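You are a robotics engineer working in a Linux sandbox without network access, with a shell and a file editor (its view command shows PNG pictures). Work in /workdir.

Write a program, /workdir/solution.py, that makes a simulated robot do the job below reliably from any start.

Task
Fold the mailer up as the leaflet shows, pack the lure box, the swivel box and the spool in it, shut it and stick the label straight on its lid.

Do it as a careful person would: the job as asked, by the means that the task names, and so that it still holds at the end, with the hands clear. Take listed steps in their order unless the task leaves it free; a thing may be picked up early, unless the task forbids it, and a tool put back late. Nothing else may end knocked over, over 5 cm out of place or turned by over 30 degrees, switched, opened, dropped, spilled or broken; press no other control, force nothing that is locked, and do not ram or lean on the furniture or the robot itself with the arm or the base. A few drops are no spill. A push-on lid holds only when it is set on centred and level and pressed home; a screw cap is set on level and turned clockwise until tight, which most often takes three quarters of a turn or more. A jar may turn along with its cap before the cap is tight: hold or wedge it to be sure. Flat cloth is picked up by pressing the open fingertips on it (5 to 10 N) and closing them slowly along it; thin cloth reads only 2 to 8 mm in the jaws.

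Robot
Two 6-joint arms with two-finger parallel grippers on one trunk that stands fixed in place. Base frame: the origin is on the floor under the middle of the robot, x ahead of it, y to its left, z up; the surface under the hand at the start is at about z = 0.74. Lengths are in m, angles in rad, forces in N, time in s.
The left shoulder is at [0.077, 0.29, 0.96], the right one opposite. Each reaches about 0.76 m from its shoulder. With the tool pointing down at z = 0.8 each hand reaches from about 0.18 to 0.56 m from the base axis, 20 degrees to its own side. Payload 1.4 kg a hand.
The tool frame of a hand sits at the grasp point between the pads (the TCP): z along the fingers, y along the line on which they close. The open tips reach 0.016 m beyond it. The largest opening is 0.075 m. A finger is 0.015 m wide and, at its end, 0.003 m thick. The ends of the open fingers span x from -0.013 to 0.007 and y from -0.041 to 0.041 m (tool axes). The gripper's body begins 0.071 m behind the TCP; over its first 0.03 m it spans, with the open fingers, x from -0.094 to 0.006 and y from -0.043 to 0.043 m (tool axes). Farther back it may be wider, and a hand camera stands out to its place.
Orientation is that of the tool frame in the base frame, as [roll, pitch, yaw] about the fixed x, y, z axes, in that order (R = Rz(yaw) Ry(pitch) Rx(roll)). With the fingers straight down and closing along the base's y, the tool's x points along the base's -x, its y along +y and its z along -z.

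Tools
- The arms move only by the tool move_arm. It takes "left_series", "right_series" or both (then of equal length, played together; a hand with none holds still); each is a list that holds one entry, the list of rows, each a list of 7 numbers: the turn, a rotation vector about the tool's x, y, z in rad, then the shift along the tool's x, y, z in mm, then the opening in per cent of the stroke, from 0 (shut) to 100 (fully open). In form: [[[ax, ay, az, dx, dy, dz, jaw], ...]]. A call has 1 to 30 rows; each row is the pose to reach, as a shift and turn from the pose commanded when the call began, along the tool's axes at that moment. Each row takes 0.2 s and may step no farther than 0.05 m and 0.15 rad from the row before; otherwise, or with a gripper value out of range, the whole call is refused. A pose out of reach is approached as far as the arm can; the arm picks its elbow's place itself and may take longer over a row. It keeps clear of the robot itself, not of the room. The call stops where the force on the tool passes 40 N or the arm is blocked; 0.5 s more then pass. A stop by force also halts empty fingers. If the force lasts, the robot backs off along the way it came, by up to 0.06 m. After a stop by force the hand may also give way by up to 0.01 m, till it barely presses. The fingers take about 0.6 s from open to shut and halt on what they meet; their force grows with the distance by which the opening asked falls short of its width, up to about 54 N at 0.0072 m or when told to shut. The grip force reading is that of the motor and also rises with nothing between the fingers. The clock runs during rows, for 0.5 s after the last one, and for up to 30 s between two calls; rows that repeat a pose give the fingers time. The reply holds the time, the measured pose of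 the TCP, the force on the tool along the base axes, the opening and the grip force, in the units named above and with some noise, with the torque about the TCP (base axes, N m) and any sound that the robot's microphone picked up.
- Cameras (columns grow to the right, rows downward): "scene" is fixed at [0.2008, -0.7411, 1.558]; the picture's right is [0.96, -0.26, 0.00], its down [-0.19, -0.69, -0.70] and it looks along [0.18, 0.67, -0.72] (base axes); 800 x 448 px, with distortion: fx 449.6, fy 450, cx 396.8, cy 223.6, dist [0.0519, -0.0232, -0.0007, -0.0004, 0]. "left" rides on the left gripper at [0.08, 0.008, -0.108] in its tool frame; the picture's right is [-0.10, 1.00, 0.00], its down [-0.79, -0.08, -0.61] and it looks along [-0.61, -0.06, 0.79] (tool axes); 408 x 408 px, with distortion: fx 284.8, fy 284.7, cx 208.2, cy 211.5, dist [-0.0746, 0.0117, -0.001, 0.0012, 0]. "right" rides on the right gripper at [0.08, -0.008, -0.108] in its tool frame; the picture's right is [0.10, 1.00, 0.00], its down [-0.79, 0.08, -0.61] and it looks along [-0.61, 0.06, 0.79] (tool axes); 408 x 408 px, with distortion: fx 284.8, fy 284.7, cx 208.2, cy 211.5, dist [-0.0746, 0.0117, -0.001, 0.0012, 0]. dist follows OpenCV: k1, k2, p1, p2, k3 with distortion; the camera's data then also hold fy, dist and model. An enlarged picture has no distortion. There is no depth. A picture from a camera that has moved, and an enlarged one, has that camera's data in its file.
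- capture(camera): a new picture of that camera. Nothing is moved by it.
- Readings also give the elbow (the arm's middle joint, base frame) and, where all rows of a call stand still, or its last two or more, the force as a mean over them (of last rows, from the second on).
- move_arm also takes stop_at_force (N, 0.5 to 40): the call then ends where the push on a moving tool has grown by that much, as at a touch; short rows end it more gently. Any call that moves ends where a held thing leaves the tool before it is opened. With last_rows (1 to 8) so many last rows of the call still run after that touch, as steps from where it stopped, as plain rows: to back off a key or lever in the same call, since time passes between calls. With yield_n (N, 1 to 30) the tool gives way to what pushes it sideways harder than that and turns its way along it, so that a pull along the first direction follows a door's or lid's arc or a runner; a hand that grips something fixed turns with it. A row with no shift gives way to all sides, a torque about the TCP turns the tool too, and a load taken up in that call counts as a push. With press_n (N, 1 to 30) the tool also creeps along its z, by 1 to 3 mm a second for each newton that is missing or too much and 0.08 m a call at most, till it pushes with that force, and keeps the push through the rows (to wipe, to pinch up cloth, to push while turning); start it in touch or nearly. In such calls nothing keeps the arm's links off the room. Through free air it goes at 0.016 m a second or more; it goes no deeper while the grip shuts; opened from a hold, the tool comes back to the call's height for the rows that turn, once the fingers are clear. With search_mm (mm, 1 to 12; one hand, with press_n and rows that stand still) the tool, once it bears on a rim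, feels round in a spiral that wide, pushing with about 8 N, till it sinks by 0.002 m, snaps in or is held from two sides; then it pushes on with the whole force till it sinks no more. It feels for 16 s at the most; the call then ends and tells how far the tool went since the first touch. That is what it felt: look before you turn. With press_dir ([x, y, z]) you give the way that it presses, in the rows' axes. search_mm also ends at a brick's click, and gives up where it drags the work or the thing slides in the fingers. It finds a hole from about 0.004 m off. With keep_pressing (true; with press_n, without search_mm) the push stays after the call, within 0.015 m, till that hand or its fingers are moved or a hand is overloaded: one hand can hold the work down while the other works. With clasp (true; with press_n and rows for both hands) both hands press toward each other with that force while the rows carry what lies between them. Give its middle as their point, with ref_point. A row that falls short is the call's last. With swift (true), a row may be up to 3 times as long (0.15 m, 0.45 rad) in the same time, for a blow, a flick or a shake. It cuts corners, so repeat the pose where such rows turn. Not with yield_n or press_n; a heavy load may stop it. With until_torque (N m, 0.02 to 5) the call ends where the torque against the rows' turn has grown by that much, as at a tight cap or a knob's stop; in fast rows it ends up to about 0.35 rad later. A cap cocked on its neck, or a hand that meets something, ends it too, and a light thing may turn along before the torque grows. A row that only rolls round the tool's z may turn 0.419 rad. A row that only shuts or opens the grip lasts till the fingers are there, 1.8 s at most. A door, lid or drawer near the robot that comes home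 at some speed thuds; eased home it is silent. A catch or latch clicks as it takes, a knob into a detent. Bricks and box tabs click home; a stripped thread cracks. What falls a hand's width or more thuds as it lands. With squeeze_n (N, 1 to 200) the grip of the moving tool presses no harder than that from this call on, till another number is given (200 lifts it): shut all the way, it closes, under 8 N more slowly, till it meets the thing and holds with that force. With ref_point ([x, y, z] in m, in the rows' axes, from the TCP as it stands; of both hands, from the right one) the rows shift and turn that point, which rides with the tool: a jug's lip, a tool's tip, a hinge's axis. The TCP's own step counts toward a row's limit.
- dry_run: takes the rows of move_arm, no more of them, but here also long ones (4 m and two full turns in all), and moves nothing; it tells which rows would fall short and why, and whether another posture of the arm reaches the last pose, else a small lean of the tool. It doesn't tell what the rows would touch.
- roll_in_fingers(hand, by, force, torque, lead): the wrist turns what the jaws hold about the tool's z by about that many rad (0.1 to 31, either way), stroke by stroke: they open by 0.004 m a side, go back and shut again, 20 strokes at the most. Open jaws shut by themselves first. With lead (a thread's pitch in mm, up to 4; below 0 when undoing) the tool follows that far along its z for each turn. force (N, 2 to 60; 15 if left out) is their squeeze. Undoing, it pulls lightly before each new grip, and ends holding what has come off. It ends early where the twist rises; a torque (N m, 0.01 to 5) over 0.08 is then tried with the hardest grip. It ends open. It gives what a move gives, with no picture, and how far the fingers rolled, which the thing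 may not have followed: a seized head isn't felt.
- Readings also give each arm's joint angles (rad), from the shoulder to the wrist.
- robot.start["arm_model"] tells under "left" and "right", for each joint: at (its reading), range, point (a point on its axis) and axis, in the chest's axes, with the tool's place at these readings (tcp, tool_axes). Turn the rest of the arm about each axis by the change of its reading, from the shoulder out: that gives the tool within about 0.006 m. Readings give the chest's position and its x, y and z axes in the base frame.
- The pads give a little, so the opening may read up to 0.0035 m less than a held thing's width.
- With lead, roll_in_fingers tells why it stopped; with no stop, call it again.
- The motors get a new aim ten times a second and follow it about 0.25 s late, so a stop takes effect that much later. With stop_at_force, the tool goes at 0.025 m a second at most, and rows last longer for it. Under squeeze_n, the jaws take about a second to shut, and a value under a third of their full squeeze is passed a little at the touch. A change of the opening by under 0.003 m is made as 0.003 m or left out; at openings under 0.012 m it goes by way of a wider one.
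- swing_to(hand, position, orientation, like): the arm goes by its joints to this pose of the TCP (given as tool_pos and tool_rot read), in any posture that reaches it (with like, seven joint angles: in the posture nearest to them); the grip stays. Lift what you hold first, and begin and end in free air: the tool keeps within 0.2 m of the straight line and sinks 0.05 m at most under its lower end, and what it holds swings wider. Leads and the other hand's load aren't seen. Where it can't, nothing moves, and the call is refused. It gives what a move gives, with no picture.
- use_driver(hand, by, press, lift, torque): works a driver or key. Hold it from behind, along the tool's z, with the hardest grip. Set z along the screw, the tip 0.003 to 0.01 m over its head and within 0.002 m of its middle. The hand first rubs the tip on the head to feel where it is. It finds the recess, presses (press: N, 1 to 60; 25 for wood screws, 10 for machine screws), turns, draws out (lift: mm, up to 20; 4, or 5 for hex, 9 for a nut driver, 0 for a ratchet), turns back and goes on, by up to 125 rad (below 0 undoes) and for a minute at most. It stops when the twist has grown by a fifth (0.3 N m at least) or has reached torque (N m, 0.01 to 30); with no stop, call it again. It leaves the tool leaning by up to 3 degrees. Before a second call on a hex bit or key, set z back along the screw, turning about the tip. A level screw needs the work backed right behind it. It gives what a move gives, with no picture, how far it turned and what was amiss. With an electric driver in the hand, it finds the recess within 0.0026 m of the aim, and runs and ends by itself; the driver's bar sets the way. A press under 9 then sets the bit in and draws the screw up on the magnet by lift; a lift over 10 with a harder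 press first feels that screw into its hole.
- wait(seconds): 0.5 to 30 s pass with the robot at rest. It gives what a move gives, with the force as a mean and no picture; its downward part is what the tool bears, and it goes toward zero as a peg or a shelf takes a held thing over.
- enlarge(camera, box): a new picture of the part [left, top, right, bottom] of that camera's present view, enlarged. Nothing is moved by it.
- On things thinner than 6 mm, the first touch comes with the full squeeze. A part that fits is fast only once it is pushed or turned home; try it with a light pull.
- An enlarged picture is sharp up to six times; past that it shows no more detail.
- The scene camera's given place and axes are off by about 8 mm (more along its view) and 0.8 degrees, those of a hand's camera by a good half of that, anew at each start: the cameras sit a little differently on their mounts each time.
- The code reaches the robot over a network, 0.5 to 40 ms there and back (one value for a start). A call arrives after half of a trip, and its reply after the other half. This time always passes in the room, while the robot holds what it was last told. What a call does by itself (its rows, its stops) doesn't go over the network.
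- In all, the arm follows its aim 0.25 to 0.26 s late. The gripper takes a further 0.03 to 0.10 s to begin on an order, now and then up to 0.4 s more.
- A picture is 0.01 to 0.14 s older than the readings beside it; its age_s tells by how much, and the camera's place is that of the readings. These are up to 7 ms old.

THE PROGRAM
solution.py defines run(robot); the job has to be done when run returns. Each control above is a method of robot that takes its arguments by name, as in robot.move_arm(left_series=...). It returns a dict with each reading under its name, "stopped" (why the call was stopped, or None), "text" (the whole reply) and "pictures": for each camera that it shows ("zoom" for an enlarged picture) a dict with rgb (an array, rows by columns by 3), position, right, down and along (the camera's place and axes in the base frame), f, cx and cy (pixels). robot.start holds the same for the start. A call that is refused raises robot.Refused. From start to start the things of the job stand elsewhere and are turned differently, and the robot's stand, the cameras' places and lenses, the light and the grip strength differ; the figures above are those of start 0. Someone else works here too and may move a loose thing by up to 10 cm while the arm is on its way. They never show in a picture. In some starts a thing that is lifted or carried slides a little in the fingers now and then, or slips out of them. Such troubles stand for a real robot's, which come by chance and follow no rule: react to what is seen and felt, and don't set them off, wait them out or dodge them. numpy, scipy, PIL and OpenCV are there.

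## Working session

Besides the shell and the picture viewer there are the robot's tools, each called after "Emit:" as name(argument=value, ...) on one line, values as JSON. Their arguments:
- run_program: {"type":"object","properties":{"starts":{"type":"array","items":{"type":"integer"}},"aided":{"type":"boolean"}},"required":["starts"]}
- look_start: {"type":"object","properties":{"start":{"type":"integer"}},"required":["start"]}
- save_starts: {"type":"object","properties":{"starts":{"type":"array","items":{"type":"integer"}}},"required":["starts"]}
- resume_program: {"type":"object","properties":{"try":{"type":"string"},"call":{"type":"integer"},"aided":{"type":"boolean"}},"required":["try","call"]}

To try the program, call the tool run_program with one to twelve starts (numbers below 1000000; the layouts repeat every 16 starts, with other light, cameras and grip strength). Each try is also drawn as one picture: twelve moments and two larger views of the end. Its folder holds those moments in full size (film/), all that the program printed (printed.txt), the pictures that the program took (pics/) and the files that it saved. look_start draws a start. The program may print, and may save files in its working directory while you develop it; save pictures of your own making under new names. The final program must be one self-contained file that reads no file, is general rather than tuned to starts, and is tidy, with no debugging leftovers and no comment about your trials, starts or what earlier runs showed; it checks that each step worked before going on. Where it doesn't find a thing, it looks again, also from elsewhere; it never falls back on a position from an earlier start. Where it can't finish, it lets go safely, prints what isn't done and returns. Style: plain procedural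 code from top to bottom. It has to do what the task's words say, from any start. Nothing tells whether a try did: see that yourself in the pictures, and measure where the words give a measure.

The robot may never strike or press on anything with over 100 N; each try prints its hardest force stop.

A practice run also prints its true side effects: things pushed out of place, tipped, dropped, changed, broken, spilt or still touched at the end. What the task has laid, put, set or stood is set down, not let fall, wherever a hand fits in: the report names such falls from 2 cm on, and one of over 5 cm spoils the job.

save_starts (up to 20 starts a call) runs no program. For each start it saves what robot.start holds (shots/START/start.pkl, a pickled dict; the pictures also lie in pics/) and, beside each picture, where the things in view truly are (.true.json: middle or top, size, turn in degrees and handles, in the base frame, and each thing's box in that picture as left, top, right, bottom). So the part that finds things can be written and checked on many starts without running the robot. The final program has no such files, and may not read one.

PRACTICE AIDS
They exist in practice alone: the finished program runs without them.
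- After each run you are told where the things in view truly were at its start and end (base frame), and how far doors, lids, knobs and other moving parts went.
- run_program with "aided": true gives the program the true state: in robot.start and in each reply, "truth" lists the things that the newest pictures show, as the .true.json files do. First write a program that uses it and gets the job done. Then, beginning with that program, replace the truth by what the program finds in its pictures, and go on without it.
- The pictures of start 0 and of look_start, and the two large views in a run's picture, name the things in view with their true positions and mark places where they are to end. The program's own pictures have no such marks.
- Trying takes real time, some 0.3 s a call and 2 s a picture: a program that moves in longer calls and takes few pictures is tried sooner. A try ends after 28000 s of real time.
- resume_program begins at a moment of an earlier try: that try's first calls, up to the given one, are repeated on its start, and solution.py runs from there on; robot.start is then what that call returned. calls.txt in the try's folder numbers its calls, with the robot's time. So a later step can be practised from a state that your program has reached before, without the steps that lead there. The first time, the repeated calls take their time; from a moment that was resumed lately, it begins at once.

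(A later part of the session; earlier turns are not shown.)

Emit:
run_program(starts=[0,1,2,3,6,7,12,13], aided=true)

```text
start 0: the program ran to its end; ended at 821 s after 411 calls; force stops 0; side effects: none; picture: runs/071_start0/film.png
truly, at the start (base frame, m): mailer middle [0.403, -0.021, 0.741], turned -100.0 degrees; lure box middle [0.64, 0.154, 0.748], turned 14.0 degrees; mailer inside top [0.407, -0.022, 0.743], turned -100.0 degrees; swivel box middle [0.357, 0.381, 0.748], turned -87.0 degrees; spool middle [0.608, 0.283, 0.748], turned -90.0 degrees; label middle [0.443, -0.424, 0.815], turned -69.0 degrees; mailer left front ear middle [0.34, 0.102, 0.741], turned to -0.0 degrees (shut 90.0, open 0.0); mailer right front ear middle [0.303, -0.116, 0.741], turned to -0.0 degrees (shut 90.0, open 0.0); mailer front wall middle [0.32, -0.007, 0.741], turned to -0.0 degrees (shut 90.0, open 0.0); mailer left outer wall middle [0.425, 0.107, 0.741], turned to -0.0 degrees (shut 90.0, open 0.0); mailer left wall top middle [0.432, 0.147, 0.741], turned to 0.0 degrees (shut 90.0, open 0.0); mailer left inner wall middle [0.438, 0.185, 0.741], turned to 0.0 degrees (shut 90.0, open 0.0); mailer right outer wall middle [0.381, -0.149, 0.741], turned to -0.0 degrees (shut 90.0, open 0.0); mailer right wall top middle [0.374, -0.188, 0.741], turned to 0.0 degrees (shut 90.0, open 0.0); mailer right inner wall middle [0.368, -0.227, 0.741], turned to 0.0 degrees (shut 90.0, open 0.0); mailer left back ear middle [0.503, 0.074, 0.741], turned to 0.0 degrees (shut 90.0, open 0.0)
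truly, at the end (base frame, m): mailer middle [0.577, 0.157, 0.741], turned -51.0 degrees; lure box middle [0.562, 0.131, 0.768], turned -51.0 degrees; mailer inside top [0.58, 0.159, 0.743], turned -51.0 degrees; spool middle [0.584, 0.118, 0.751], turned -177.0 degrees; label middle [0.443, -0.424, 0.815], turned -69.0 degrees; mailer tuck flap middle [0.535, 0.122, 0.888], turned to 1.6 degrees (shut 90.0, open 0.0); mailer left lid wing middle [0.523, 0.215, 0.82], turned to 96.2 degrees (shut 90.0, open 0.0); mailer left wall top middle [0.52, 0.227, 0.815], turned to 81.4 degrees (shut 90.0, open 0.0); label feeder middle [0.49, -0.406, 0.777], turned -69.0 degrees; mailer left outer wall middle [0.518, 0.229, 0.778], turned to 89.7 degrees (shut 90.0, open 0.0); mailer lid middle [0.584, 0.163, 0.842], turned to 52.2 degrees (shut 90.0, open 0.0); mailer front wall middle [0.54, 0.127, 0.778], turned to 89.9 degrees (shut 90.0, open 0.0); mailer back wall middle [0.613, 0.186, 0.778], turned to 91.0 degrees (shut 90.0, open 0.0); mailer right lid wing middle [0.623, 0.092, 0.82], turned to 95.4 degrees (shut 90.0, open 0.0); mailer right wall top middle [0.634, 0.087, 0.815], turned to 79.2 degrees (shut 90.0, open 0.0); mailer right front ear middle [0.613, 0.07, 0.776], turned to 89.4 degrees (shut 90.0, open 0.0)
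truly, parts that move: mailer left front ear turns from 90 (shut) to 0 (open) degrees: -0 at the start, -0 to 165.8 on the way, 89.4 at the end; mailer right front ear turns from 90 (shut) to 0 (open) degrees: -0 at the start, -0 to 168.3 on the way, 89.4 at the end; mailer front wall turns from 90 (shut) to 0 (open) degrees: -0 at the start, -0.3 to 90.7 on the way, 89.9 at the end; mailer left outer wall turns from 90 (shut) to 0 (open) degrees: -0 at the start, -0 to 90 on the way, 89.7 at the end; mailer left wall top turns from 90 (shut) to 0 (open) degrees: 0 at the start, 0 to 90.6 on the way, 81.4 at the end; mailer left inner wall turns from 90 (shut) to 0 (open) degrees: 0 at the start, 0 to 109.7 on the way, 98 at the end; mailer right outer wall turns from 90 (shut) to 0 (open) degrees: -0 at the start, -0 to 90 on the way, 89.7 at the end; mailer right wall top turns from 90 (shut) to 0 (open) degrees: 0 at the start, 0 to 90.8 on the way, 79.2 at the end
1674 s; == T 397 799 | FAILED shut the lid is not shut ['shut_lid:1675', 'need:863']

start 1: the program ran to its end; ended at 489 s after 257 calls; force stops 0; side effects: tackle mailer front is still touched; picture: runs/071_start1/film.png
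truly, at the start (base frame, m): mailer middle [0.478, -0.111, 0.741], turned -173.0 degrees; lure box middle [0.569, 0.213, 0.748], turned 32.0 degrees; mailer inside top [0.479, -0.115, 0.743], turned -173.0 degrees; swivel box middle [0.404, 0.155, 0.748], turned 34.0 degrees; spool middle [0.563, 0.09, 0.748], turned -62.0 degrees; label middle [0.341, -0.488, 0.815], turned -94.0 degrees; mailer right back ear middle [0.378, -0.205, 0.741], turned to 0.0 degrees (shut 90.0, open 0.0); mailer right wall top middle [0.31, -0.13, 0.741], turned to 0.0 degrees (shut 90.0, open 0.0); mailer right outer wall middle [0.349, -0.126, 0.741], turned to -0.0 degrees (shut 90.0, open 0.0); mailer right lid wing middle [0.39, -0.287, 0.741], turned to 0.0 degrees (shut 90.0, open 0.0); mailer right inner wall middle [0.271, -0.135, 0.741], turned to 0.0 degrees (shut 90.0, open 0.0); mailer right front ear middle [0.359, -0.042, 0.741], turned to -0.0 degrees (shut 90.0, open 0.0); mailer back wall middle [0.488, -0.194, 0.741], turned to -0.0 degrees (shut 90.0, open 0.0); mailer lid middle [0.497, -0.276, 0.741], turned to -0.0 degrees (shut 90.0, open 0.0); mailer front wall middle [0.469, -0.028, 0.741], turned to -0.0 degrees (shut 90.0, open 0.0); mailer tuck flap middle [0.507, -0.354, 0.741], turned to -0.0 degrees (shut 90.0, open 0.0)
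truly, at the end (base frame, m): mailer middle [0.414, -0.04, 0.741], turned -116.0 degrees; lure box middle [0.377, 0.342, 0.748], turned 7.0 degrees; mailer inside top [0.418, -0.041, 0.743], turned -116.0 degrees; swivel box middle [0.346, 0.2, 0.748], turned -19.0 degrees; spool middle [0.512, 0.303, 0.748], turned -22.0 degrees; label middle [0.341, -0.488, 0.815], turned -94.0 degrees; mailer right front ear middle [0.345, -0.106, 0.779], turned to 89.7 degrees (shut 90.0, open 0.0); mailer front wall middle [0.366, -0.016, 0.777], turned to 80.0 degrees (shut 90.0, open 0.0); mailer right outer wall middle [0.357, -0.156, 0.742], turned to 0.1 degrees (shut 90.0, open 0.0); mailer right wall top middle [0.339, -0.192, 0.742], turned to 0.1 degrees (shut 90.0, open 0.0); mailer right back ear middle [0.436, -0.161, 0.772], turned to 63.6 degrees (shut 90.0, open 0.0); mailer left front ear middle [0.424, 0.055, 0.779], turned to 90.5 degrees (shut 90.0, open 0.0); mailer back wall middle [0.487, -0.076, 0.755], turned to 21.6 degrees (shut 90.0, open 0.0); mailer right inner wall middle [0.322, -0.227, 0.742], turned to -0.0 degrees (shut 90.0, open 0.0); mailer left outer wall middle [0.471, 0.077, 0.741], turned to 0.0 degrees (shut 90.0, open 0.0); mailer right lid wing middle [0.507, -0.206, 0.785], turned to 0.3 degrees (shut 90.0, open 0.0)
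truly, parts that move: mailer right back ear turns from 90 (shut) to 0 (open) degrees: 0 at the start, -0.2 to 126 on the way, 63.6 at the end; mailer right wall top turns from 90 (shut) to 0 (open) degrees: 0 at the start, 0 to 0.2 on the way, 0.1 at the end; mailer right outer wall turns from 90 (shut) to 0 (open) degrees: -0 at the start, -0 to 1.3 on the way, 0.1 at the end; mailer right lid wing turns from 90 (shut) to 0 (open) degrees: 0 at the start, 0 to 0.4 on the way, 0.3 at the end; mailer right inner wall turns from 90 (shut) to 0 (open) degrees: 0 at the start, 0 to 0 on the way, -0 at the end; mailer right front ear turns from 90 (shut) to 0 (open) degrees: -0 at the start, -0 to 167.8 on the way, 89.7 at the end; mailer back wall turns from 90 (shut) to 0 (open) degrees: -0 at the start, -0 to 75.3 on the way, 21.6 at the end; mailer lid turns from 90 (shut) to 0 (open) degrees: -0 at the start, -0.1 to 0.5 on the way, -0 at the end
902 s; == H1 220 417 | FAILED fold an ear does not stay folded ['fold_up:1467', 'fold_ears:1445']

start 2: the program ran to its end; ended at 215 s after 125 calls; force stops 0; side effects: none; picture: runs/071_start2/film.png
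truly, at the start (base frame, m): mailer middle [0.468, -0.023, 0.741], turned -80.0 degrees; lure box middle [0.467, 0.388, 0.748], turned -25.0 degrees; mailer inside top [0.472, -0.023, 0.743], turned -80.0 degrees; swivel box middle [0.696, 0.338, 0.748], turned -46.0 degrees; spool middle [0.581, 0.271, 0.748], turned 166.0 degrees; label middle [0.647, -0.343, 0.815], turned -63.0 degrees; mailer left inner wall middle [0.432, 0.182, 0.741], turned to 0.0 degrees (shut 90.0, open 0.0); mailer front wall middle [0.386, -0.038, 0.741], turned to -0.0 degrees (shut 90.0, open 0.0); mailer left wall top middle [0.439, 0.144, 0.741], turned to 0.0 degrees (shut 90.0, open 0.0); mailer left front ear middle [0.368, 0.072, 0.741], turned to -0.0 degrees (shut 90.0, open 0.0); mailer right front ear middle [0.406, -0.147, 0.741], turned to -0.0 degrees (shut 90.0, open 0.0); mailer left outer wall middle [0.446, 0.105, 0.741], turned to -0.0 degrees (shut 90.0, open 0.0); mailer left back ear middle [0.53, 0.1, 0.741], turned to 0.0 degrees (shut 90.0, open 0.0); mailer right outer wall middle [0.49, -0.151, 0.741], turned to -0.0 degrees (shut 90.0, open 0.0); mailer right wall top middle [0.497, -0.191, 0.741], turned to 0.0 degrees (shut 90.0, open 0.0); mailer back wall middle [0.551, -0.009, 0.741], turned to -0.0 degrees (shut 90.0, open 0.0)
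truly, at the end (base frame, m): mailer middle [0.452, 0.038, 0.742], turned -87.0 degrees; lure box middle [0.467, 0.388, 0.748], turned -25.0 degrees; mailer inside top [0.456, 0.038, 0.743], turned -87.0 degrees; swivel box middle [0.696, 0.338, 0.748], turned -46.0 degrees; spool middle [0.604, 0.435, 0.748], turned 106.0 degrees; label middle [0.647, -0.343, 0.815], turned -63.0 degrees; mailer left inner wall middle [0.442, 0.247, 0.742], turned to 0.0 degrees (shut 90.0, open 0.0); mailer left wall top middle [0.444, 0.208, 0.742], turned to 0.0 degrees (shut 90.0, open 0.0); mailer right wall top middle [0.46, -0.132, 0.742], turned to 0.1 degrees (shut 90.0, open 0.0); mailer right outer wall middle [0.458, -0.092, 0.742], turned to 0.0 degrees (shut 90.0, open 0.0); mailer right inner wall middle [0.462, -0.17, 0.742], turned to 0.0 degrees (shut 90.0, open 0.0); mailer left outer wall middle [0.446, 0.168, 0.742], turned to 0.0 degrees (shut 90.0, open 0.0); mailer right back ear middle [0.539, -0.069, 0.742], turned to 0.0 degrees (shut 90.0, open 0.0); mailer left front ear middle [0.364, 0.145, 0.742], turned to 0.0 degrees (shut 90.0, open 0.0); mailer right front ear middle [0.375, -0.076, 0.742], turned to -0.0 degrees (shut 90.0, open 0.0); mailer right lid wing middle [0.622, -0.062, 0.742], turned to 0.0 degrees (shut 90.0, open 0.0)
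truly, parts that move: mailer left inner wall turns from 90 (shut) to 0 (open) degrees: 0 at the start, 0 to 0 on the way, 0 at the end; mailer front wall turns from 90 (shut) to 0 (open) degrees: -0 at the start, -0 to 0.1 on the way, 0.1 at the end; mailer left wall top turns from 90 (shut) to 0 (open) degrees: 0 at the start, 0 to 0 on the way, 0 at the end; mailer left front ear turns from 90 (shut) to 0 (open) degrees: -0 at the start, -0 to -0 on the way, 0 at the end; mailer right front ear turns from 90 (shut) to 0 (open) degrees: -0 at the start, -0 to -0 on the way, -0 at the end; mailer left outer wall turns from 90 (shut) to 0 (open) degrees: -0 at the start, -0 to -0 on the way, 0 at the end; mailer left back ear turns from 90 (shut) to 0 (open) degrees: 0 at the start, 0 to 0 on the way, 0 at the end; mailer right outer wall turns from 90 (shut) to 0 (open) degrees: -0 at the start, -0 to -0 on the way, 0 at the end
279 s; == cleared 60 106 | FAILED ready the blank did not slide into place ['ready:1871', 'make_ready:1214', 'slide_to:1172', 'need:863']

start 3: the program ran to its end; ended at 102 s after 62 calls; force stops 0; side effects: none; picture: runs/071_start3/film.png
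truly, at the start (base frame, m): mailer middle [0.52, -0.037, 0.741], turned 140.0 degrees; lure box middle [0.631, 0.274, 0.748], turned -120.0 degrees; mailer inside top [0.518, -0.04, 0.743], turned 140.0 degrees; swivel box middle [0.541, 0.171, 0.748], turned -83.0 degrees; spool middle [0.429, 0.295, 0.748], turned 16.0 degrees; label middle [0.536, -0.369, 0.815], turned -104.0 degrees; mailer right lid wing middle [0.331, -0.092, 0.741], turned to 0.0 degrees (shut 90.0, open 0.0); mailer right inner wall middle [0.361, 0.098, 0.741], turned to 0.0 degrees (shut 90.0, open 0.0); mailer right back ear middle [0.382, -0.028, 0.741], turned to 0.0 degrees (shut 90.0, open 0.0); mailer lid middle [0.412, -0.164, 0.741], turned to -0.0 degrees (shut 90.0, open 0.0); mailer tuck flap middle [0.361, -0.224, 0.741], turned to -0.0 degrees (shut 90.0, open 0.0); mailer right wall top middle [0.391, 0.073, 0.741], turned to 0.0 degrees (shut 90.0, open 0.0); mailer back wall middle [0.466, -0.101, 0.741], turned to -0.0 degrees (shut 90.0, open 0.0); mailer right outer wall middle [0.421, 0.047, 0.741], turned to -0.0 degrees (shut 90.0, open 0.0); mailer right front ear middle [0.489, 0.097, 0.741], turned to -0.0 degrees (shut 90.0, open 0.0); mailer left lid wing middle [0.496, -0.233, 0.741], turned to 0.0 degrees (shut 90.0, open 0.0)
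truly, at the end (base frame, m): mailer middle [0.52, -0.037, 0.741], turned 140.0 degrees; lure box middle [0.631, 0.274, 0.748], turned -120.0 degrees; mailer inside top [0.518, -0.04, 0.743], turned 140.0 degrees; swivel box middle [0.545, 0.172, 0.748], turned -82.0 degrees; label middle [0.536, -0.369, 0.815], turned -104.0 degrees; mailer right front ear middle [0.489, 0.097, 0.741], turned to -0.0 degrees (shut 90.0, open 0.0); mailer front wall middle [0.574, 0.027, 0.741], turned to -0.0 degrees (shut 90.0, open 0.0); mailer right outer wall middle [0.421, 0.047, 0.741], turned to -0.0 degrees (shut 90.0, open 0.0); mailer right wall top middle [0.391, 0.073, 0.741], turned to 0.0 degrees (shut 90.0, open 0.0); mailer right inner wall middle [0.361, 0.098, 0.741], turned to 0.0 degrees (shut 90.0, open 0.0); mailer left front ear middle [0.658, -0.046, 0.741], turned to -0.0 degrees (shut 90.0, open 0.0); mailer tuck flap middle [0.361, -0.224, 0.741], turned to -0.0 degrees (shut 90.0, open 0.0); mailer right back ear middle [0.382, -0.028, 0.741], turned to 0.0 degrees (shut 90.0, open 0.0); leaflet middle [0.829, 0.257, 0.873], turned -86.0 degrees; mailer back wall middle [0.466, -0.101, 0.741], turned to -0.0 degrees (shut 90.0, open 0.0); mailer left outer wall middle [0.619, -0.121, 0.741], turned to -0.0 degrees (shut 90.0, open 0.0)
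truly, parts that move: mailer right lid wing turns from 90 (shut) to 0 (open) degrees: 0 at the start, 0 to 0 on the way, 0 at the end; mailer right inner wall turns from 90 (shut) to 0 (open) degrees: 0 at the start, 0 to 0 on the way, 0 at the end; mailer right back ear turns from 90 (shut) to 0 (open) degrees: 0 at the start, 0 to 0 on the way, 0 at the end; mailer lid turns from 90 (shut) to 0 (open) degrees: -0 at the start, -0 to -0 on the way, -0 at the end; mailer tuck flap turns from 90 (shut) to 0 (open) degrees: -0 at the start, -0 to -0 on the way, -0 at the end; mailer right wall top turns from 90 (shut) to 0 (open) degrees: 0 at the start, 0 to 0 on the way, 0 at the end; mailer back wall turns from 90 (shut) to 0 (open) degrees: -0 at the start, -0 to -0 on the way, -0 at the end; mailer right outer wall turns from 90 (shut) to 0 (open) degrees: -0 at the start, -0 to -0 on the way, -0 at the end
141 s; == cal 51 80 | FAILED ready a move was cut short ['ready:1871', 'make_ready:1210', 'clear_table:1082', 'set_aside:1063', 'go:867', 'need:863']

start 6: the program ran to its end; ended at 257 s after 151 calls; force stops 0; side effects: tackle mailer back is still touched; picture: runs/071_start6/film.png
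truly, at the start (base frame, m): mailer middle [0.448, -0.029, 0.741], turned -126.0 degrees; lure box middle [0.419, 0.305, 0.748], turned 179.0 degrees; mailer inside top [0.451, -0.032, 0.743], turned -126.0 degrees; swivel box middle [0.423, 0.408, 0.748], turned 74.0 degrees; spool middle [0.461, 0.221, 0.748], turned 60.0 degrees; label middle [0.357, -0.345, 0.815], turned -123.0 degrees; mailer right front ear middle [0.316, -0.071, 0.741], turned to -0.0 degrees (shut 90.0, open 0.0); mailer right outer wall middle [0.371, -0.135, 0.741], turned to -0.0 degrees (shut 90.0, open 0.0); mailer right wall top middle [0.348, -0.167, 0.741], turned to 0.0 degrees (shut 90.0, open 0.0); mailer right inner wall middle [0.325, -0.199, 0.741], turned to 0.0 degrees (shut 90.0, open 0.0); mailer front wall middle [0.38, 0.02, 0.741], turned to -0.0 degrees (shut 90.0, open 0.0); mailer right back ear middle [0.449, -0.168, 0.741], turned to 0.0 degrees (shut 90.0, open 0.0); mailer back wall middle [0.516, -0.079, 0.741], turned to -0.0 degrees (shut 90.0, open 0.0); mailer left front ear middle [0.446, 0.109, 0.741], turned to -0.0 degrees (shut 90.0, open 0.0); mailer right lid wing middle [0.518, -0.214, 0.741], turned to 0.0 degrees (shut 90.0, open 0.0); mailer left outer wall middle [0.524, 0.076, 0.741], turned to -0.0 degrees (shut 90.0, open 0.0)
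truly, at the end (base frame, m): mailer middle [0.464, 0.077, 0.742], turned -97.0 degrees; lure box middle [0.349, 0.485, 0.748], turned -148.0 degrees; mailer inside top [0.468, 0.076, 0.743], turned -97.0 degrees; swivel box middle [0.423, 0.408, 0.748], turned 74.0 degrees; spool middle [0.534, 0.414, 0.748], turned 4.0 degrees; label middle [0.357, -0.345, 0.815], turned -123.0 degrees; mailer right back ear middle [0.533, -0.043, 0.742], turned to 0.5 degrees (shut 90.0, open 0.0); mailer back wall middle [0.548, 0.067, 0.741], turned to -0.0 degrees (shut 90.0, open 0.0); mailer right lid wing middle [0.616, -0.05, 0.742], turned to 0.1 degrees (shut 90.0, open 0.0); mailer lid middle [0.629, 0.058, 0.742], turned to 0.5 degrees (shut 90.0, open 0.0); mailer right outer wall middle [0.449, -0.052, 0.742], turned to 0.1 degrees (shut 90.0, open 0.0); mailer right wall top middle [0.445, -0.092, 0.742], turned to 0.0 degrees (shut 90.0, open 0.0); mailer tuck flap middle [0.708, 0.049, 0.743], turned to 0.0 degrees (shut 90.0, open 0.0); mailer left back ear middle [0.558, 0.178, 0.742], turned to 0.1 degrees (shut 90.0, open 0.0); mailer left lid wing middle [0.64, 0.166, 0.742], turned to 0.0 degrees (shut 90.0, open 0.0); mailer right inner wall middle [0.44, -0.131, 0.742], turned to 0.0 degrees (shut 90.0, open 0.0)
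truly, parts that move: mailer right front ear turns from 90 (shut) to 0 (open) degrees: -0 at the start, -0 to -0 on the way, 0 at the end; mailer right outer wall turns from 90 (shut) to 0 (open) degrees: -0 at the start, -0 to 0.1 on the way, 0.1 at the end; mailer right wall top turns from 90 (shut) to 0 (open) degrees: 0 at the start, 0 to 0 on the way, 0 at the end; mailer right inner wall turns from 90 (shut) to 0 (open) degrees: 0 at the start, 0 to 0 on the way, 0 at the end; mailer front wall turns from 90 (shut) to 0 (open) degrees: -0 at the start, -0 to -0 on the way, 0 at the end; mailer right back ear turns from 90 (shut) to 0 (open) degrees: 0 at the start, -0.1 to 0.5 on the way, 0.5 at the end; mailer back wall turns from 90 (shut) to 0 (open) degrees: -0 at the start, -0 to -0 on the way, -0 at the end; mailer left front ear turns from 90 (shut) to 0 (open) degrees: -0 at the start, -0 to 0.2 on the way, -0 at the end
391 s; == ready 145 249 | FAILED fold a move was cut short ['fold_up:1456', 'tip_up_front:1310', 'hold:889', 'go:867', 'need:863']

start 7: the program ran to its end; ended at 293 s after 163 calls; force stops 0; side effects: none; picture: runs/071_start7/film.png
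truly, at the start (base frame, m): mailer middle [0.538, -0.045, 0.741], turned 93.0 degrees; lure box middle [0.337, 0.262, 0.748], turned 108.0 degrees; mailer inside top [0.534, -0.045, 0.743], turned 93.0 degrees; swivel box middle [0.433, 0.248, 0.748], turned -110.0 degrees; spool middle [0.616, 0.317, 0.748], turned 53.0 degrees; label middle [0.435, -0.435, 0.815], turned -57.0 degrees; mailer right lid wing middle [0.368, 0.055, 0.741], turned to 0.0 degrees (shut 90.0, open 0.0); label feeder middle [0.477, -0.408, 0.777], turned -57.0 degrees; mailer right back ear middle [0.45, 0.062, 0.741], turned to 0.0 degrees (shut 90.0, open 0.0); mailer tuck flap middle [0.293, -0.057, 0.741], turned to -0.0 degrees (shut 90.0, open 0.0); mailer lid middle [0.371, -0.053, 0.741], turned to -0.0 degrees (shut 90.0, open 0.0); mailer right inner wall middle [0.528, 0.164, 0.741], turned to 0.0 degrees (shut 90.0, open 0.0); mailer right wall top middle [0.53, 0.125, 0.741], turned to 0.0 degrees (shut 90.0, open 0.0); mailer right outer wall middle [0.531, 0.085, 0.741], turned to -0.0 degrees (shut 90.0, open 0.0); mailer back wall middle [0.453, -0.049, 0.741], turned to -0.0 degrees (shut 90.0, open 0.0); mailer left lid wing middle [0.378, -0.161, 0.741], turned to 0.0 degrees (shut 90.0, open 0.0)
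truly, at the end (base frame, m): mailer middle [0.468, 0.067, 0.742], turned -103.0 degrees; lure box middle [0.305, 0.294, 0.748], turned 179.0 degrees; mailer inside top [0.472, 0.066, 0.743], turned -103.0 degrees; swivel box middle [0.413, 0.394, 0.748], turned -165.0 degrees; spool middle [0.592, 0.431, 0.748], turned 8.0 degrees; label middle [0.435, -0.435, 0.815], turned -57.0 degrees; mailer left inner wall middle [0.514, 0.27, 0.742], turned to -0.0 degrees (shut 90.0, open 0.0); mailer left front ear middle [0.412, 0.193, 0.742], turned to -0.0 degrees (shut 90.0, open 0.0); mailer left wall top middle [0.506, 0.233, 0.742], turned to 0.1 degrees (shut 90.0, open 0.0); mailer right wall top middle [0.43, -0.099, 0.742], turned to 0.2 degrees (shut 90.0, open 0.0); mailer right outer wall middle [0.439, -0.06, 0.742], turned to 0.0 degrees (shut 90.0, open 0.0); mailer right back ear middle [0.523, -0.059, 0.742], turned to -0.0 degrees (shut 90.0, open 0.0); mailer right inner wall middle [0.421, -0.137, 0.742], turned to -0.0 degrees (shut 90.0, open 0.0); mailer left outer wall middle [0.497, 0.194, 0.742], turned to 0.0 degrees (shut 90.0, open 0.0); mailer right lid wing middle [0.604, -0.075, 0.742], turned to 0.1 degrees (shut 90.0, open 0.0); mailer right front ear middle [0.363, -0.023, 0.742], turned to 0.1 degrees (shut 90.0, open 0.0)
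truly, parts that move: mailer right lid wing turns from 90 (shut) to 0 (open) degrees: 0 at the start, 0 to 0.2 on the way, 0.1 at the end; mailer right back ear turns from 90 (shut) to 0 (open) degrees: 0 at the start, -0.1 to 0.1 on the way, -0 at the end; mailer tuck flap turns from 90 (shut) to 0 (open) degrees: -0 at the start, -0 to -0 on the way, 0 at the end; mailer lid turns from 90 (shut) to 0 (open) degrees: -0 at the start, -0.1 to -0 on the way, -0.1 at the end; mailer right inner wall turns from 90 (shut) to 0 (open) degrees: 0 at the start, 0 to 0 on the way, -0 at the end; mailer right wall top turns from 90 (shut) to 0 (open) degrees: 0 at the start, 0 to 0.2 on the way, 0.2 at the end; mailer right outer wall turns from 90 (shut) to 0 (open) degrees: -0 at the start, -0 to -0 on the way, 0 at the end; mailer back wall turns from 90 (shut) to 0 (open) degrees: -0 at the start, -0 to -0 on the way, 0 at the end
425 s; == cleared 96 169 | FAILED ready the blank did not slide into place ['ready:1871', 'make_ready:1214', 'slide_to:1172', 'need:863']

start 12: the program ran to its end; ended at 293 s after 167 calls; force stops 0; side effects: none; picture: runs/071_start12/film.png
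truly, at the start (base frame, m): mailer middle [0.422, -0.01, 0.741], turned -121.0 degrees; lure box middle [0.414, 0.343, 0.748], turned 18.0 degrees; mailer inside top [0.426, -0.012, 0.743], turned -121.0 degrees; swivel box middle [0.518, 0.367, 0.748], turned -161.0 degrees; spool middle [0.338, 0.221, 0.748], turned 131.0 degrees; label middle [0.492, -0.314, 0.815], turned -64.0 degrees; mailer right front ear middle [0.294, -0.061, 0.741], turned to -0.0 degrees (shut 90.0, open 0.0); mailer right outer wall middle [0.354, -0.121, 0.741], turned to -0.0 degrees (shut 90.0, open 0.0); mailer right wall top middle [0.334, -0.155, 0.741], turned to 0.0 degrees (shut 90.0, open 0.0); mailer right inner wall middle [0.313, -0.188, 0.741], turned to 0.0 degrees (shut 90.0, open 0.0); mailer front wall middle [0.351, 0.034, 0.741], turned to -0.0 degrees (shut 90.0, open 0.0); mailer right back ear middle [0.435, -0.147, 0.741], turned to 0.0 degrees (shut 90.0, open 0.0); mailer back wall middle [0.494, -0.054, 0.741], turned to -0.0 degrees (shut 90.0, open 0.0); mailer left front ear middle [0.41, 0.128, 0.741], turned to -0.0 degrees (shut 90.0, open 0.0); mailer right lid wing middle [0.506, -0.188, 0.741], turned to 0.0 degrees (shut 90.0, open 0.0); mailer lid middle [0.564, -0.096, 0.741], turned to -0.0 degrees (shut 90.0, open 0.0)
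truly, at the end (base frame, m): mailer middle [0.456, 0.073, 0.741], turned -101.0 degrees; lure box middle [0.44, 0.484, 0.748], turned 26.0 degrees; mailer inside top [0.46, 0.073, 0.743], turned -101.0 degrees; swivel box middle [0.55, 0.43, 0.748], turned -165.0 degrees; spool middle [0.34, 0.42, 0.748], turned 78.0 degrees; label middle [0.492, -0.314, 0.815], turned -64.0 degrees; mailer left inner wall middle [0.498, 0.278, 0.742], turned to 0.0 degrees (shut 90.0, open 0.0); mailer left front ear middle [0.398, 0.198, 0.742], turned to 0.2 degrees (shut 90.0, open 0.0); mailer left wall top middle [0.49, 0.24, 0.742], turned to 0.0 degrees (shut 90.0, open 0.0); mailer right wall top middle [0.422, -0.093, 0.742], turned to 0.1 degrees (shut 90.0, open 0.0); mailer right back ear middle [0.515, -0.052, 0.742], turned to 0.0 degrees (shut 90.0, open 0.0); mailer right outer wall middle [0.43, -0.054, 0.741], turned to -0.0 degrees (shut 90.0, open 0.0); mailer right inner wall middle [0.415, -0.131, 0.742], turned to -0.0 degrees (shut 90.0, open 0.0); mailer left outer wall middle [0.482, 0.201, 0.742], turned to 0.0 degrees (shut 90.0, open 0.0); mailer right lid wing middle [0.596, -0.066, 0.742], turned to 0.0 degrees (shut 90.0, open 0.0); mailer right front ear middle [0.353, -0.019, 0.742], turned to 0.0 degrees (shut 90.0, open 0.0)
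truly, parts that move: mailer right front ear turns from 90 (shut) to 0 (open) degrees: -0 at the start, -0 to 0.1 on the way, 0 at the end; mailer right outer wall turns from 90 (shut) to 0 (open) degrees: -0 at the start, -0 to -0 on the way, -0 at the end; mailer right wall top turns from 90 (shut) to 0 (open) degrees: 0 at the start, 0 to 0.1 on the way, 0.1 at the end; mailer right inner wall turns from 90 (shut) to 0 (open) degrees: 0 at the start, 0 to 0 on the way, -0 at the end; mailer front wall turns from 90 (shut) to 0 (open) degrees: -0 at the start, -0 to -0 on the way, 0 at the end; mailer right back ear turns from 90 (shut) to 0 (open) degrees: 0 at the start, 0 to 0 on the way, 0 at the end; mailer back wall turns from 90 (shut) to 0 (open) degrees: -0 at the start, -0 to -0 on the way, 0 at the end; mailer left front ear turns from 90 (shut) to 0 (open) degrees: -0 at the start, -0 to 0.2 on the way, 0.2 at the end
388 s; == cleared 102 183 | FAILED ready the blank did not slide into place ['ready:1871', 'make_ready:1214', 'slide_to:1172', 'need:863']

start 13: the program ran to its end; ended at 457 s after 242 calls; force stops 0; side effects: tackle mailer front is still touched; tackle mailer right side is still touched; tackle mailer right inner is still touched; picture: runs/071_start13/film.png
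truly, at the start (base frame, m): mailer middle [0.461, 0.057, 0.741], turned -154.0 degrees; lure box middle [0.36, 0.432, 0.748], turned -47.0 degrees; mailer inside top [0.462, 0.054, 0.743], turned -154.0 degrees; swivel box middle [0.325, 0.223, 0.748], turned -114.0 degrees; spool middle [0.622, 0.305, 0.748], turned -128.0 degrees; label middle [0.33, -0.387, 0.815], turned -100.0 degrees; mailer right inner wall middle [0.273, -0.034, 0.741], turned to 0.0 degrees (shut 90.0, open 0.0); mailer right wall top middle [0.308, -0.017, 0.741], turned to 0.0 degrees (shut 90.0, open 0.0); mailer right outer wall middle [0.344, 0.0, 0.741], turned to -0.0 degrees (shut 90.0, open 0.0); mailer right back ear middle [0.397, -0.065, 0.741], turned to 0.0 degrees (shut 90.0, open 0.0); mailer right front ear middle [0.325, 0.083, 0.741], turned to -0.0 degrees (shut 90.0, open 0.0); mailer right lid wing middle [0.435, -0.138, 0.741], turned to 0.0 degrees (shut 90.0, open 0.0); mailer front wall middle [0.424, 0.133, 0.741], turned to -0.0 degrees (shut 90.0, open 0.0); mailer back wall middle [0.497, -0.018, 0.741], turned to -0.0 degrees (shut 90.0, open 0.0); mailer left front ear middle [0.524, 0.18, 0.741], turned to -0.0 degrees (shut 90.0, open 0.0); mailer lid middle [0.533, -0.092, 0.741], turned to -0.0 degrees (shut 90.0, open 0.0)
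truly, at the end (base frame, m): mailer middle [0.448, 0.039, 0.741], turned -102.0 degrees; lure box middle [0.36, 0.432, 0.748], turned -47.0 degrees; swivel box middle [0.325, 0.223, 0.748], turned -114.0 degrees; spool middle [0.622, 0.361, 0.748], turned -165.0 degrees; label middle [0.33, -0.387, 0.815], turned -100.0 degrees; mailer right inner wall middle [0.432, -0.038, 0.781], turned to 81.2 degrees (shut 90.0, open 0.0); mailer right front ear middle [0.403, -0.043, 0.777], turned to 89.3 degrees (shut 90.0, open 0.0); mailer right outer wall middle [0.429, -0.052, 0.778], turned to 89.1 degrees (shut 90.0, open 0.0); mailer right wall top middle [0.429, -0.05, 0.815], turned to 85.7 degrees (shut 90.0, open 0.0); mailer left front ear middle [0.44, 0.133, 0.777], turned to 89.4 degrees (shut 90.0, open 0.0); mailer front wall middle [0.401, 0.049, 0.778], turned to 88.8 degrees (shut 90.0, open 0.0); mailer left wall top middle [0.467, 0.128, 0.815], turned to 86.9 degrees (shut 90.0, open 0.0); mailer left outer wall middle [0.468, 0.131, 0.778], turned to 89.6 degrees (shut 90.0, open 0.0); mailer right back ear middle [0.497, -0.064, 0.776], turned to 88.6 degrees (shut 90.0, open 0.0); mailer left back ear middle [0.535, 0.113, 0.776], turned to 89.1 degrees (shut 90.0, open 0.0); mailer back wall middle [0.527, 0.022, 0.758], turned to 26.4 degrees (shut 90.0, open 0.0)
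truly, parts that move: mailer right inner wall turns from 90 (shut) to 0 (open) degrees: 0 at the start, 0 to 81.2 on the way, 81.2 at the end; mailer right wall top turns from 90 (shut) to 0 (open) degrees: 0 at the start, 0 to 90.3 on the way, 85.7 at the end; mailer right outer wall turns from 90 (shut) to 0 (open) degrees: -0 at the start, -0 to 89.1 on the way, 89.1 at the end; mailer right back ear turns from 90 (shut) to 0 (open) degrees: 0 at the start, -0.2 to 129.4 on the way, 88.6 at the end; mailer right front ear turns from 90 (shut) to 0 (open) degrees: -0 at the start, -0 to 167.2 on the way, 89.3 at the end; mailer right lid wing turns from 90 (shut) to 0 (open) degrees: 0 at the start, 0 to 0.4 on the way, 0.4 at the end; mailer front wall turns from 90 (shut) to 0 (open) degrees: -0 at the start, -0 to 89.9 on the way, 88.8 at the end; mailer back wall turns from 90 (shut) to 0 (open) degrees: -0 at the start, -0 to 76.5 on the way, 26.4 at the end
878 s; == H2 231 435 | FAILED fold a move was cut short ['fold_up:1475', 'fold_side:1450', 'roll_side:1398', 'follow:871', 'need:863']
```

```bash
cd /workdir; for k in 2 7 12; do echo "--- $k"; sed 1d runs/071_start$k/out.txt | sed 's/array//g' | cut -c1-150; done; for k in 3 6; do echo "--- $k"; sed 1d runs/071_start$k/out.txt | sed 's/array//g' | cut -c1-220 | tail -12; done
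```

```text
--- 2
== cal 43 71
goal [451.  92.] -94.0 0.37287874851604175 0.5720000000000012
  pick spool (34, 0, 0) felt -0.6195914481188458 width 0.0528
  [60] look r 0.98 M(469,-21,-79) err(1,1,-0.0) 
== cleared 60 106
  touch [1.  1.2] [([-6.2, -1.4, -0.7]), ([9. , 1. , 1.5])]
  [69] look r 0.98 M(454,42,-88) err(1,-0,0.1) 
  touch [0.5 2. ] [([ 0.3,  3.7, -0.1]), ([ 30.5, -12. ,  -1. ])]
  [78] look r 0.98 M(455,42,-87) err(2,-1,-0.1) 
  touch [0.5 2. ] [([ 0.7,  3.3, -0.1]), ([ 31.3, -11.2,  -1. ])]
  [87] look r 0.98 M(455,42,-87) err(1,-1,-0.1) 
  touch [0.7 1.9] [([ 2.1,  3.3, -0.3]), ([ 31.5, -12.1,  -0.9])]
  [96] look r 0.98 M(455,41,-87) err(1,-1,-0.1) 
  touch [0.6 1.5] [([-1.5,  3.9, -0.1]), ([ 32.6, -14. ,  -0.7])]
  [105] look r 0.98 M(454,41,-87) err(1,0,-0.1) 
  touch [0.6 1.8] [([ 1.9,  2.5, -0.2]), ([ 32.7, -12.6,  -0.7])]
  [114] look r 0.98 M(453,40,-87) err(1,0,0.4) 
  touch [0.7 1.9] [([ 0.9,  2.3, -1.1]), ([ 32.2, -12. ,  -0.7])]
  [123] look r 0.98 M(453,40,-87) err(1,0,0.4) 
FAILED ready the blank did not slide into place ['ready:1871', 'make_ready:1214', 'slide_to:1172', 'need:863']
[125] fail: M(452,38,742,y-87,t0) 
--- 7
== cal 51 84
goal [457.  79.] -92.0 0.21712378403311527 0.5320000000000011
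  pick swivel box (34, 0, 0) felt 0.12401387890304427 width 0.0411
  pick spool (34, 0, 0) felt 0.5047195565663953 width 0.0525
  pick lure box (22, 0, 0) felt -1.4917977869135468 width 0.0348
  [96] look r 0.99 M(531,-33,94) err(-2,-1,-0.0) 
== cleared 96 169
  touch [2.7 1.4] [([ 0.1, -2.2,  1.3]), ([-4.8,  0.1,  3.1])]
  [106] look r 0.97 M(412,-13,-180) err(-1,1,-0.5) 
  touch [2.7 1.3] [([-0. ,  0.5, -1.1]), ([8.6, 0.1, 2.9])]
  [116] look r 0.96 M(445,54,-112) err(3,3,0.1) 
  touch [1.  1.4] [([4.4, 3.1, 0.6]), ([17.4, -7.3,  1.9])]
  [125] look r 0.96 M(455,64,-106) err(1,2,0.2) 
  touch [1.1 1.6] [([5.3, 2.3, 0.7]), ([ 28.3, -10.5,  -0.9])]
  [134] look r 0.94 M(460,67,-105) err(1,1,0.1) 
  touch [1.  1.9] [([5.3, 7. , 0.8]), ([26.6, -8.3, -1.2])]
  [143] look r 0.97 M(460,67,-105) err(1,2,-0.5) 
  touch [0.9 2. ] [([10.1,  5.4,  1.1]), ([16. , -2.4,  0.6])]
  [152] look r 0.96 M(465,72,-104) err(1,1,-0.3) 
  touch [0.9 2.1] [([10.9,  4.1,  1. ]), ([10.9, -5.1,  0.3])]
  [161] look r 0.98 M(459,77,-102) err(0,2,-0.5) 
FAILED ready the blank did not slide into place ['ready:1871', 'make_ready:1214', 'slide_to:1172', 'need:863']
[163] fail: M(468,67,742,y-103,t0) 
--- 12
== cal 46 81
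goal [457.  76.] -94.0 0.2732451739262417 0.6120000000000012
  pick swivel box (34, 0, 0) felt -2.1358369076048778 width 0.0412
  pick spool (34, 0, 0) felt -1.749447943691691 width 0.0
  pick spool (34, 0, 0) felt -2.1466519147299534 width 0.0524
  pick lure box (22, 0, 0) felt -3.9539692675659666 width 0.0349
  [102] look r 0.97 M(423,-12,-122) err(2,1,-0.1) 
== cleared 102 183
  touch [0.1 0.9] [([-4.2,  2.2, -1.2]), ([5.3, 4.7, 3.3])]
  [111] look r 0.98 M(470,49,-108) err(1,-0,-0.4) 
  touch [-0.4  1.8] [([ 0.5,  0.5, -0.8]), ([3.8, 3.8, 2.5])]
  [120] look r 0.97 M(462,64,-101) err(0,-1,-0.1) 
  touch [-0.6  2.1] [([ 6. ,  1.6, -0.8]), ([20.4, -6.7, -1. ])]
  [129] look r 0.96 M(461,67,-102) err(1,-1,-0.1) 
  touch [-0.6  2.1] [([ 7. ,  0.2, -0.7]), ([18.1, -7.6, -1.1])]
  [138] look r 0.98 M(460,68,-102) err(1,-1,0.2) 
  touch [-0.6  2.3] [([ 7.7, -0. , -0.6]), ([21.8, -7.6, -1.3])]
  [147] look r 0.97 M(460,68,-102) err(1,-1,0.2) 
  touch [-0.8  2. ] [([ 7.9,  1.2, -0.5]), ([22.9, -7.3, -1. ])]
  [156] look r 0.97 M(460,69,-103) err(1,-1,0.2) 
  touch [-0.9  1.9] [([ 7.2,  2.3, -0.5]), ([24. , -6.9, -1. ])]
  [165] look r 0.97 M(460,69,-103) err(1,-0,0.2) 
FAILED ready the blank did not slide into place ['ready:1871', 'make_ready:1214', 'slide_to:1172', 'need:863']
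[167] fail: M(456,73,741,y-101,t0) 
--- 3
== cal 51 80
goal [414.  60.] -100.0 0.32587925359977615 0.5640000000000012
  pick swivel box (34, 0, 0) felt -1.1552865960120462 width 0.0409
  ! 59 stopped in row 3 (left hand): the held thing left the tool; the commanded pose is now the measured one []
FAILED ready a move was cut short ['ready:1871', 'make_ready:1210', 'clear_table:1082', 'set_aside:1063', 'go:867', 'need:863']
[62] fail: M(520,-37,741,y140,t0) 
--- 6
  touch [0.6 1.1] [([ 5.1,  2.1, -0.5]), ([ 8.9,  4.2, -0.5])]
  [118] look r 0.99 M(469,62,-100) err(1,-0,-0.6) 
  touch [0.4 1.1] [([ 8.4,  2.6, -0.3]), ([ 7.1,  2.3, -0.8])]
  [127] look r 0.99 M(470,65,-100) err(1,-1,-0.2) 
  touch [0.6 1.2] [([ 7.2, -3. , -0.5]), ([2. , 3. , 0.8])]
  [136] look r 0.99 M(463,66,-98) err(1,-0,-0.6) 
  touch [0.7 1.2] [([ 7.8, -3.5, -0.3]), ([11. ,  4.2, -1.3])]
  [145] look r 0.99 M(463,66,-98) err(1,-0,-0.7) 
== ready 145 249
  ! 148 stopped in row 6 (right hand): the arm was blocked (hand on something outside); the commanded pose is now the measured one []
FAILED fold a move was cut short ['fold_up:1456', 'tip_up_front:1310', 'hold:889', 'go:867', 'need:863']
[151] fail: M(464,77,742,y-97,t0) 
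```

```bash
cd /workdir && for k in 0; do echo "--- $k"; sed 1d runs/071_start$k/out.txt | sed 's/array//g; s/ l[a-zA-Z]*~=[0-9-]*//g; s/ r[a-zA-Z]*~=[0-9-]*//g' | cut -c1-170; done
```

```text
--- 0
== cal 49 88
goal [426.  52.] -100.0 0.26548496561794543 0.5160000000000011
  pick spool (34, 0, 0) felt -0.4151907917629938 width 0.0526
  pick lure box (34, 0, 0) felt 0.05855947759792368 width 0.035
  [80] look r 0.97 M(398,-23,-100) err(1,-1,0.1) 
== cleared 80 149
  touch [0.8 0.7] [([-1.7, -5.2,  1. ]), ([4.1, 3.1, 2.3])]
  [89] look r 0.98 M(416,25,-101) err(-0,-2,0.3) 
  touch [0.6 0.9] [([ -9.9, -21.9,  -0.7]), ([3.2, 3. , 2.3])]
  [98] look r 0.98 M(418,41,-99) err(-0,-2,0.6) 
  touch [0.6 1.2] [([  3.8, -26.1,  -1.1]), ([0.4, 3.1, 0.9])]
  [107] look r 0.98 M(420,48,-99) err(-1,-2,0.6) 
== ready 107 195
  bears [0.8 2.3 0.8] [ 2.2 -0.4 -0.2]
  top [ -0.3   0.  -12. ]
  [119] look l 0.97 M(419,48,-99) err(-3,-0,0.3) B=2/2
  bears [-0.1  5.4  2.2] [ 5.3 -0.8 -0.4]
  top [ -1.1  -3.4 -11.1]
  [128] look l 0.97 M(420,50,-99) err(-1,1,-0.0) B=33/31
== V 128 238
== P 137 258
  [139] look r 0.99 M(422,52,-98) err(1,-2,0.2) B=29/29
[144] back ear top: M(425,54,741,y-98,t0) F=81 B=24 rbe=124
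[150] front ear top: M(426,55,741,y-98,t0) F=81 B=24 rfe=168 rbe=63
  [154] look r 0.99 M(423,51,-98) err(-0,-3,0.1) B=24/24 rbe=64/63 rfe=77/90
== H1 162 311
  [164] look l 0.99 M(421,50,-98) err(-2,-1,0.0) B=24/24
[169] back ear top: M(426,55,741,y-98,t0) F=81 B=26 lbe=131 rfe=90 rbe=63
[175] front ear top: M(429,53,741,y-100,t0) F=81 B=26 lfe=166 lbe=66 rfe=90 rbe=63
  [179] look l 0.99 M(423,47,-100) err(-3,0,-0.3) B=26/26 lbe=66/66 lfe=83/91
== E2 180 348
[186] scooped: M(429,49,741,y-98,t0) F=89 B=26 lfe=91 lbe=66 lO=9 lT=6 lI=6 rfe=90 rbe=63
  ! 191 None ['heard: click']
[192] dragged: M(430,49,741,y-98,t0) F=89 B=26 lfe=89 lbe=89 lO=90 lT=86 lI=94 rfe=90 rbe=63
True [ -2.5 -10.2 -13.1]
  [197] look l 0.93 M(424,43,-98) err(-3,0,-0.0) B=26/26
  [207] look r 0.94 M(426,46,-99) err(-0,-3,0.3) B=26/26
== H2 207 400
[213] scooped: M(434,58,741,y-97,t0) F=89 B=26 lfe=89 lbe=89 lO=90 lT=85 lI=94 rfe=90 rO=9 rT=5 rI=5
  ! 218 None ['heard: click']
[219] dragged: M(434,54,741,y-97,t0) F=89 B=27 lbe=89 lO=90 lT=85 lI=94 rfe=89 rbe=89 rO=90 rT=84 rI=96
True [ -4.3  -6.7 -10.1]
  [224] look r 0.96 M(431,50,-98) err(-0,-3,0.7) B=26/27
[227] under: M(437,55,742,y-95,t0) F=89 B=26 lbe=89 lO=90 lT=85 lI=94 rfe=89 rbe=89 rW=43
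[ 5.   1.4 -3.9]
[229] back top: M(428,52,743,y-100,t1) F=91 B=91 lbe=89 lO=90 lT=83 lI=96 rbe=89 rO=90 rT=82 rI=97 rW=19
[-2.   2.4  1.4]
  [233] look r 0.94 M(425,48,-101) err(-1,-3,0.5) B=92/90 rW=19/19
== fold 237 468
  pick swivel box (34, 0, 0) felt -0.5262223015969303 width 0.0413
  packed swivel box 821
  pick spool (34, 0, 0) felt -0.09241801697578822 width 0.0
  pick spool (34, 0, 0) felt -0.24716498262877362 width 0.0525
  packed spool 587
  pick lure box (22, 0, 0) felt -2.490071205103135 width 0.0349
  packed lure box 1444
== pack 299 605
  [301] look l 0.93 M(428,44,-100) err(-3,-1,-1.5) 
shift [426.  44.] -104.0
  [311] look r 0.94 M(432,50,-104) err(4,-5,0.1) B=92/90
[316] wing: M(433,50,741,y-103,t0) F=89 B~=90 Lid=2 Tuck=-2 lfe=89 lbe=89 lO=90 lT=83 lI=96 rT=82 rW=164
[ 2.9 -1.9 -1.6] 0.0163
  [319] look r 0.90 M(431,47,-105) err(1,-4,1.4) B=92/90 rW=59/86
[324] wing: M(433,50,741,y-103,t0) F=89 B~=90 Lid=3 Tuck=-1 lfe=89 lbe=89 lO=90 lT=83 lI=97 rT=82 rW=165
[ 2.  -2.7 -1.5] 0.0157
  [327] look r 0.90 M(431,47,-105) err(1,-4,1.6) B=92/90 rW=58/94
[332] wing: M(433,51,741,y-103,t0) F=90 B~=90 Lid=3 Tuck=-2 lfe=89 lbe=89 lO=90 lT=82 lI=97 rT=81 rW=164
[ 1.4 -2.9 -1.9] 0.0176
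  [335] look r 0.89 M(431,47,-105) err(-0,-4,1.5) B=92/90 rW=57/96
  [341] look r 0.96 M(434,49,-105) err(2,-5,1.0) 
shift [433.  52.] -76.0
  [351] look l 0.89 M(433,48,-76) err(-3,-0,-0.7) B=91/90
[356] wing: M(438,53,741,y-76,t0) F=90 B~=90 Lid=2 Tuck=-2 lT=82 lW=165 rfe=89 rO=90 rT=80 rI=99 rW=96
[ 1.9 -0.8 -4.1] 0.0162
  [359] look l 0.86 M(432,47,-76) err(-3,1,-0.7) B=91/90 lW=64/86
[364] wing: M(438,53,741,y-76,t0) F=90 B~=90 Lid=2 Tuck=-2 lT=82 lW=165 rfe=89 rO=90 rT=80 rI=99 rW=96
[ 2.5  0.2 -2.9] 0.0157
  [367] look l 0.86 M(432,47,-76) err(-3,1,-0.7) B=91/90 lW=71/87
[372] wing: M(438,53,741,y-76,t0) F=90 B~=90 Lid=2 Tuck=-2 lT=82 lW=166 rfe=89 rO=90 rT=80 rI=100 rW=96
[ 1.8  0.6 -2.9] 0.0154
  [375] look l 0.86 M(432,46,-76) err(-3,1,-0.8) B=91/90 lW=75/96
== W 376 761
shift [451.  41.] -48.00000000000001
== wings 382 775
  [384] look l 0.88 M(449,45,-48) err(-3,-0,0.0) Lid=2/3
[388] pinched: M(454,51,742,y-48,t1) F=90 B=90 Lid=2 Tuck=-1 lbe=89 lO=90 lT=82 lI=98 lW=96 rW=96
[-0.6  0.7 -0.9] 0.0021
[390] tuck: M(533,126,768,y-49,t26) F=90 B=91 Lid=49 Tuck=8 lfe=89 lbe=89 lO=90 lT=82 lI=98 lW=96 rW=96
78 [  0.2  -4.2 -26. ]
  [395] look l 0.12 M(506,88,-30) err(13,74,-17.1) Lid=-40/24 Tuck=61/-0
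  [397] look l 0.85 M(559,144,-47) err(-4,-2,-0.4) Lid=24/24 Tuck=2/-0
== T 397 799
[401] in: M(571,159,746,y-51,t5) F=90 B=91 Lid=88 lfe=89 lbe=89 lO=90 lT=81 lI=98 lW=96
[ 12.1  -2.  -10.7] 0.0406
[403] hooked: M(570,156,758,y-51,t21) F=90 B=91 Lid=76 lfe=89 lbe=89 lO=90 lT=81 lI=98 lW=96
[-0.5  2.9  2.1] 0.0704
[405] down: M(568,155,764,y-51,t28) F=90 B=91 Lid=88 Tuck=4 lfe=89 lbe=89 lO=90 lT=81 lI=98 lW=96
[ 1.7  5.2 20. ]
  [409] look l 0.89 M(571,150,-51) err(-2,2,0.2) Lid=54/52
FAILED shut the lid is not shut ['shut_lid:1675', 'need:863']
[411] fail: M(577,157,741,y-51,t0) F=90 B=91 Lid=52 Tuck=2 lO=90 lT=81 lW=96 rfe=89 rT=79 rW=95
```

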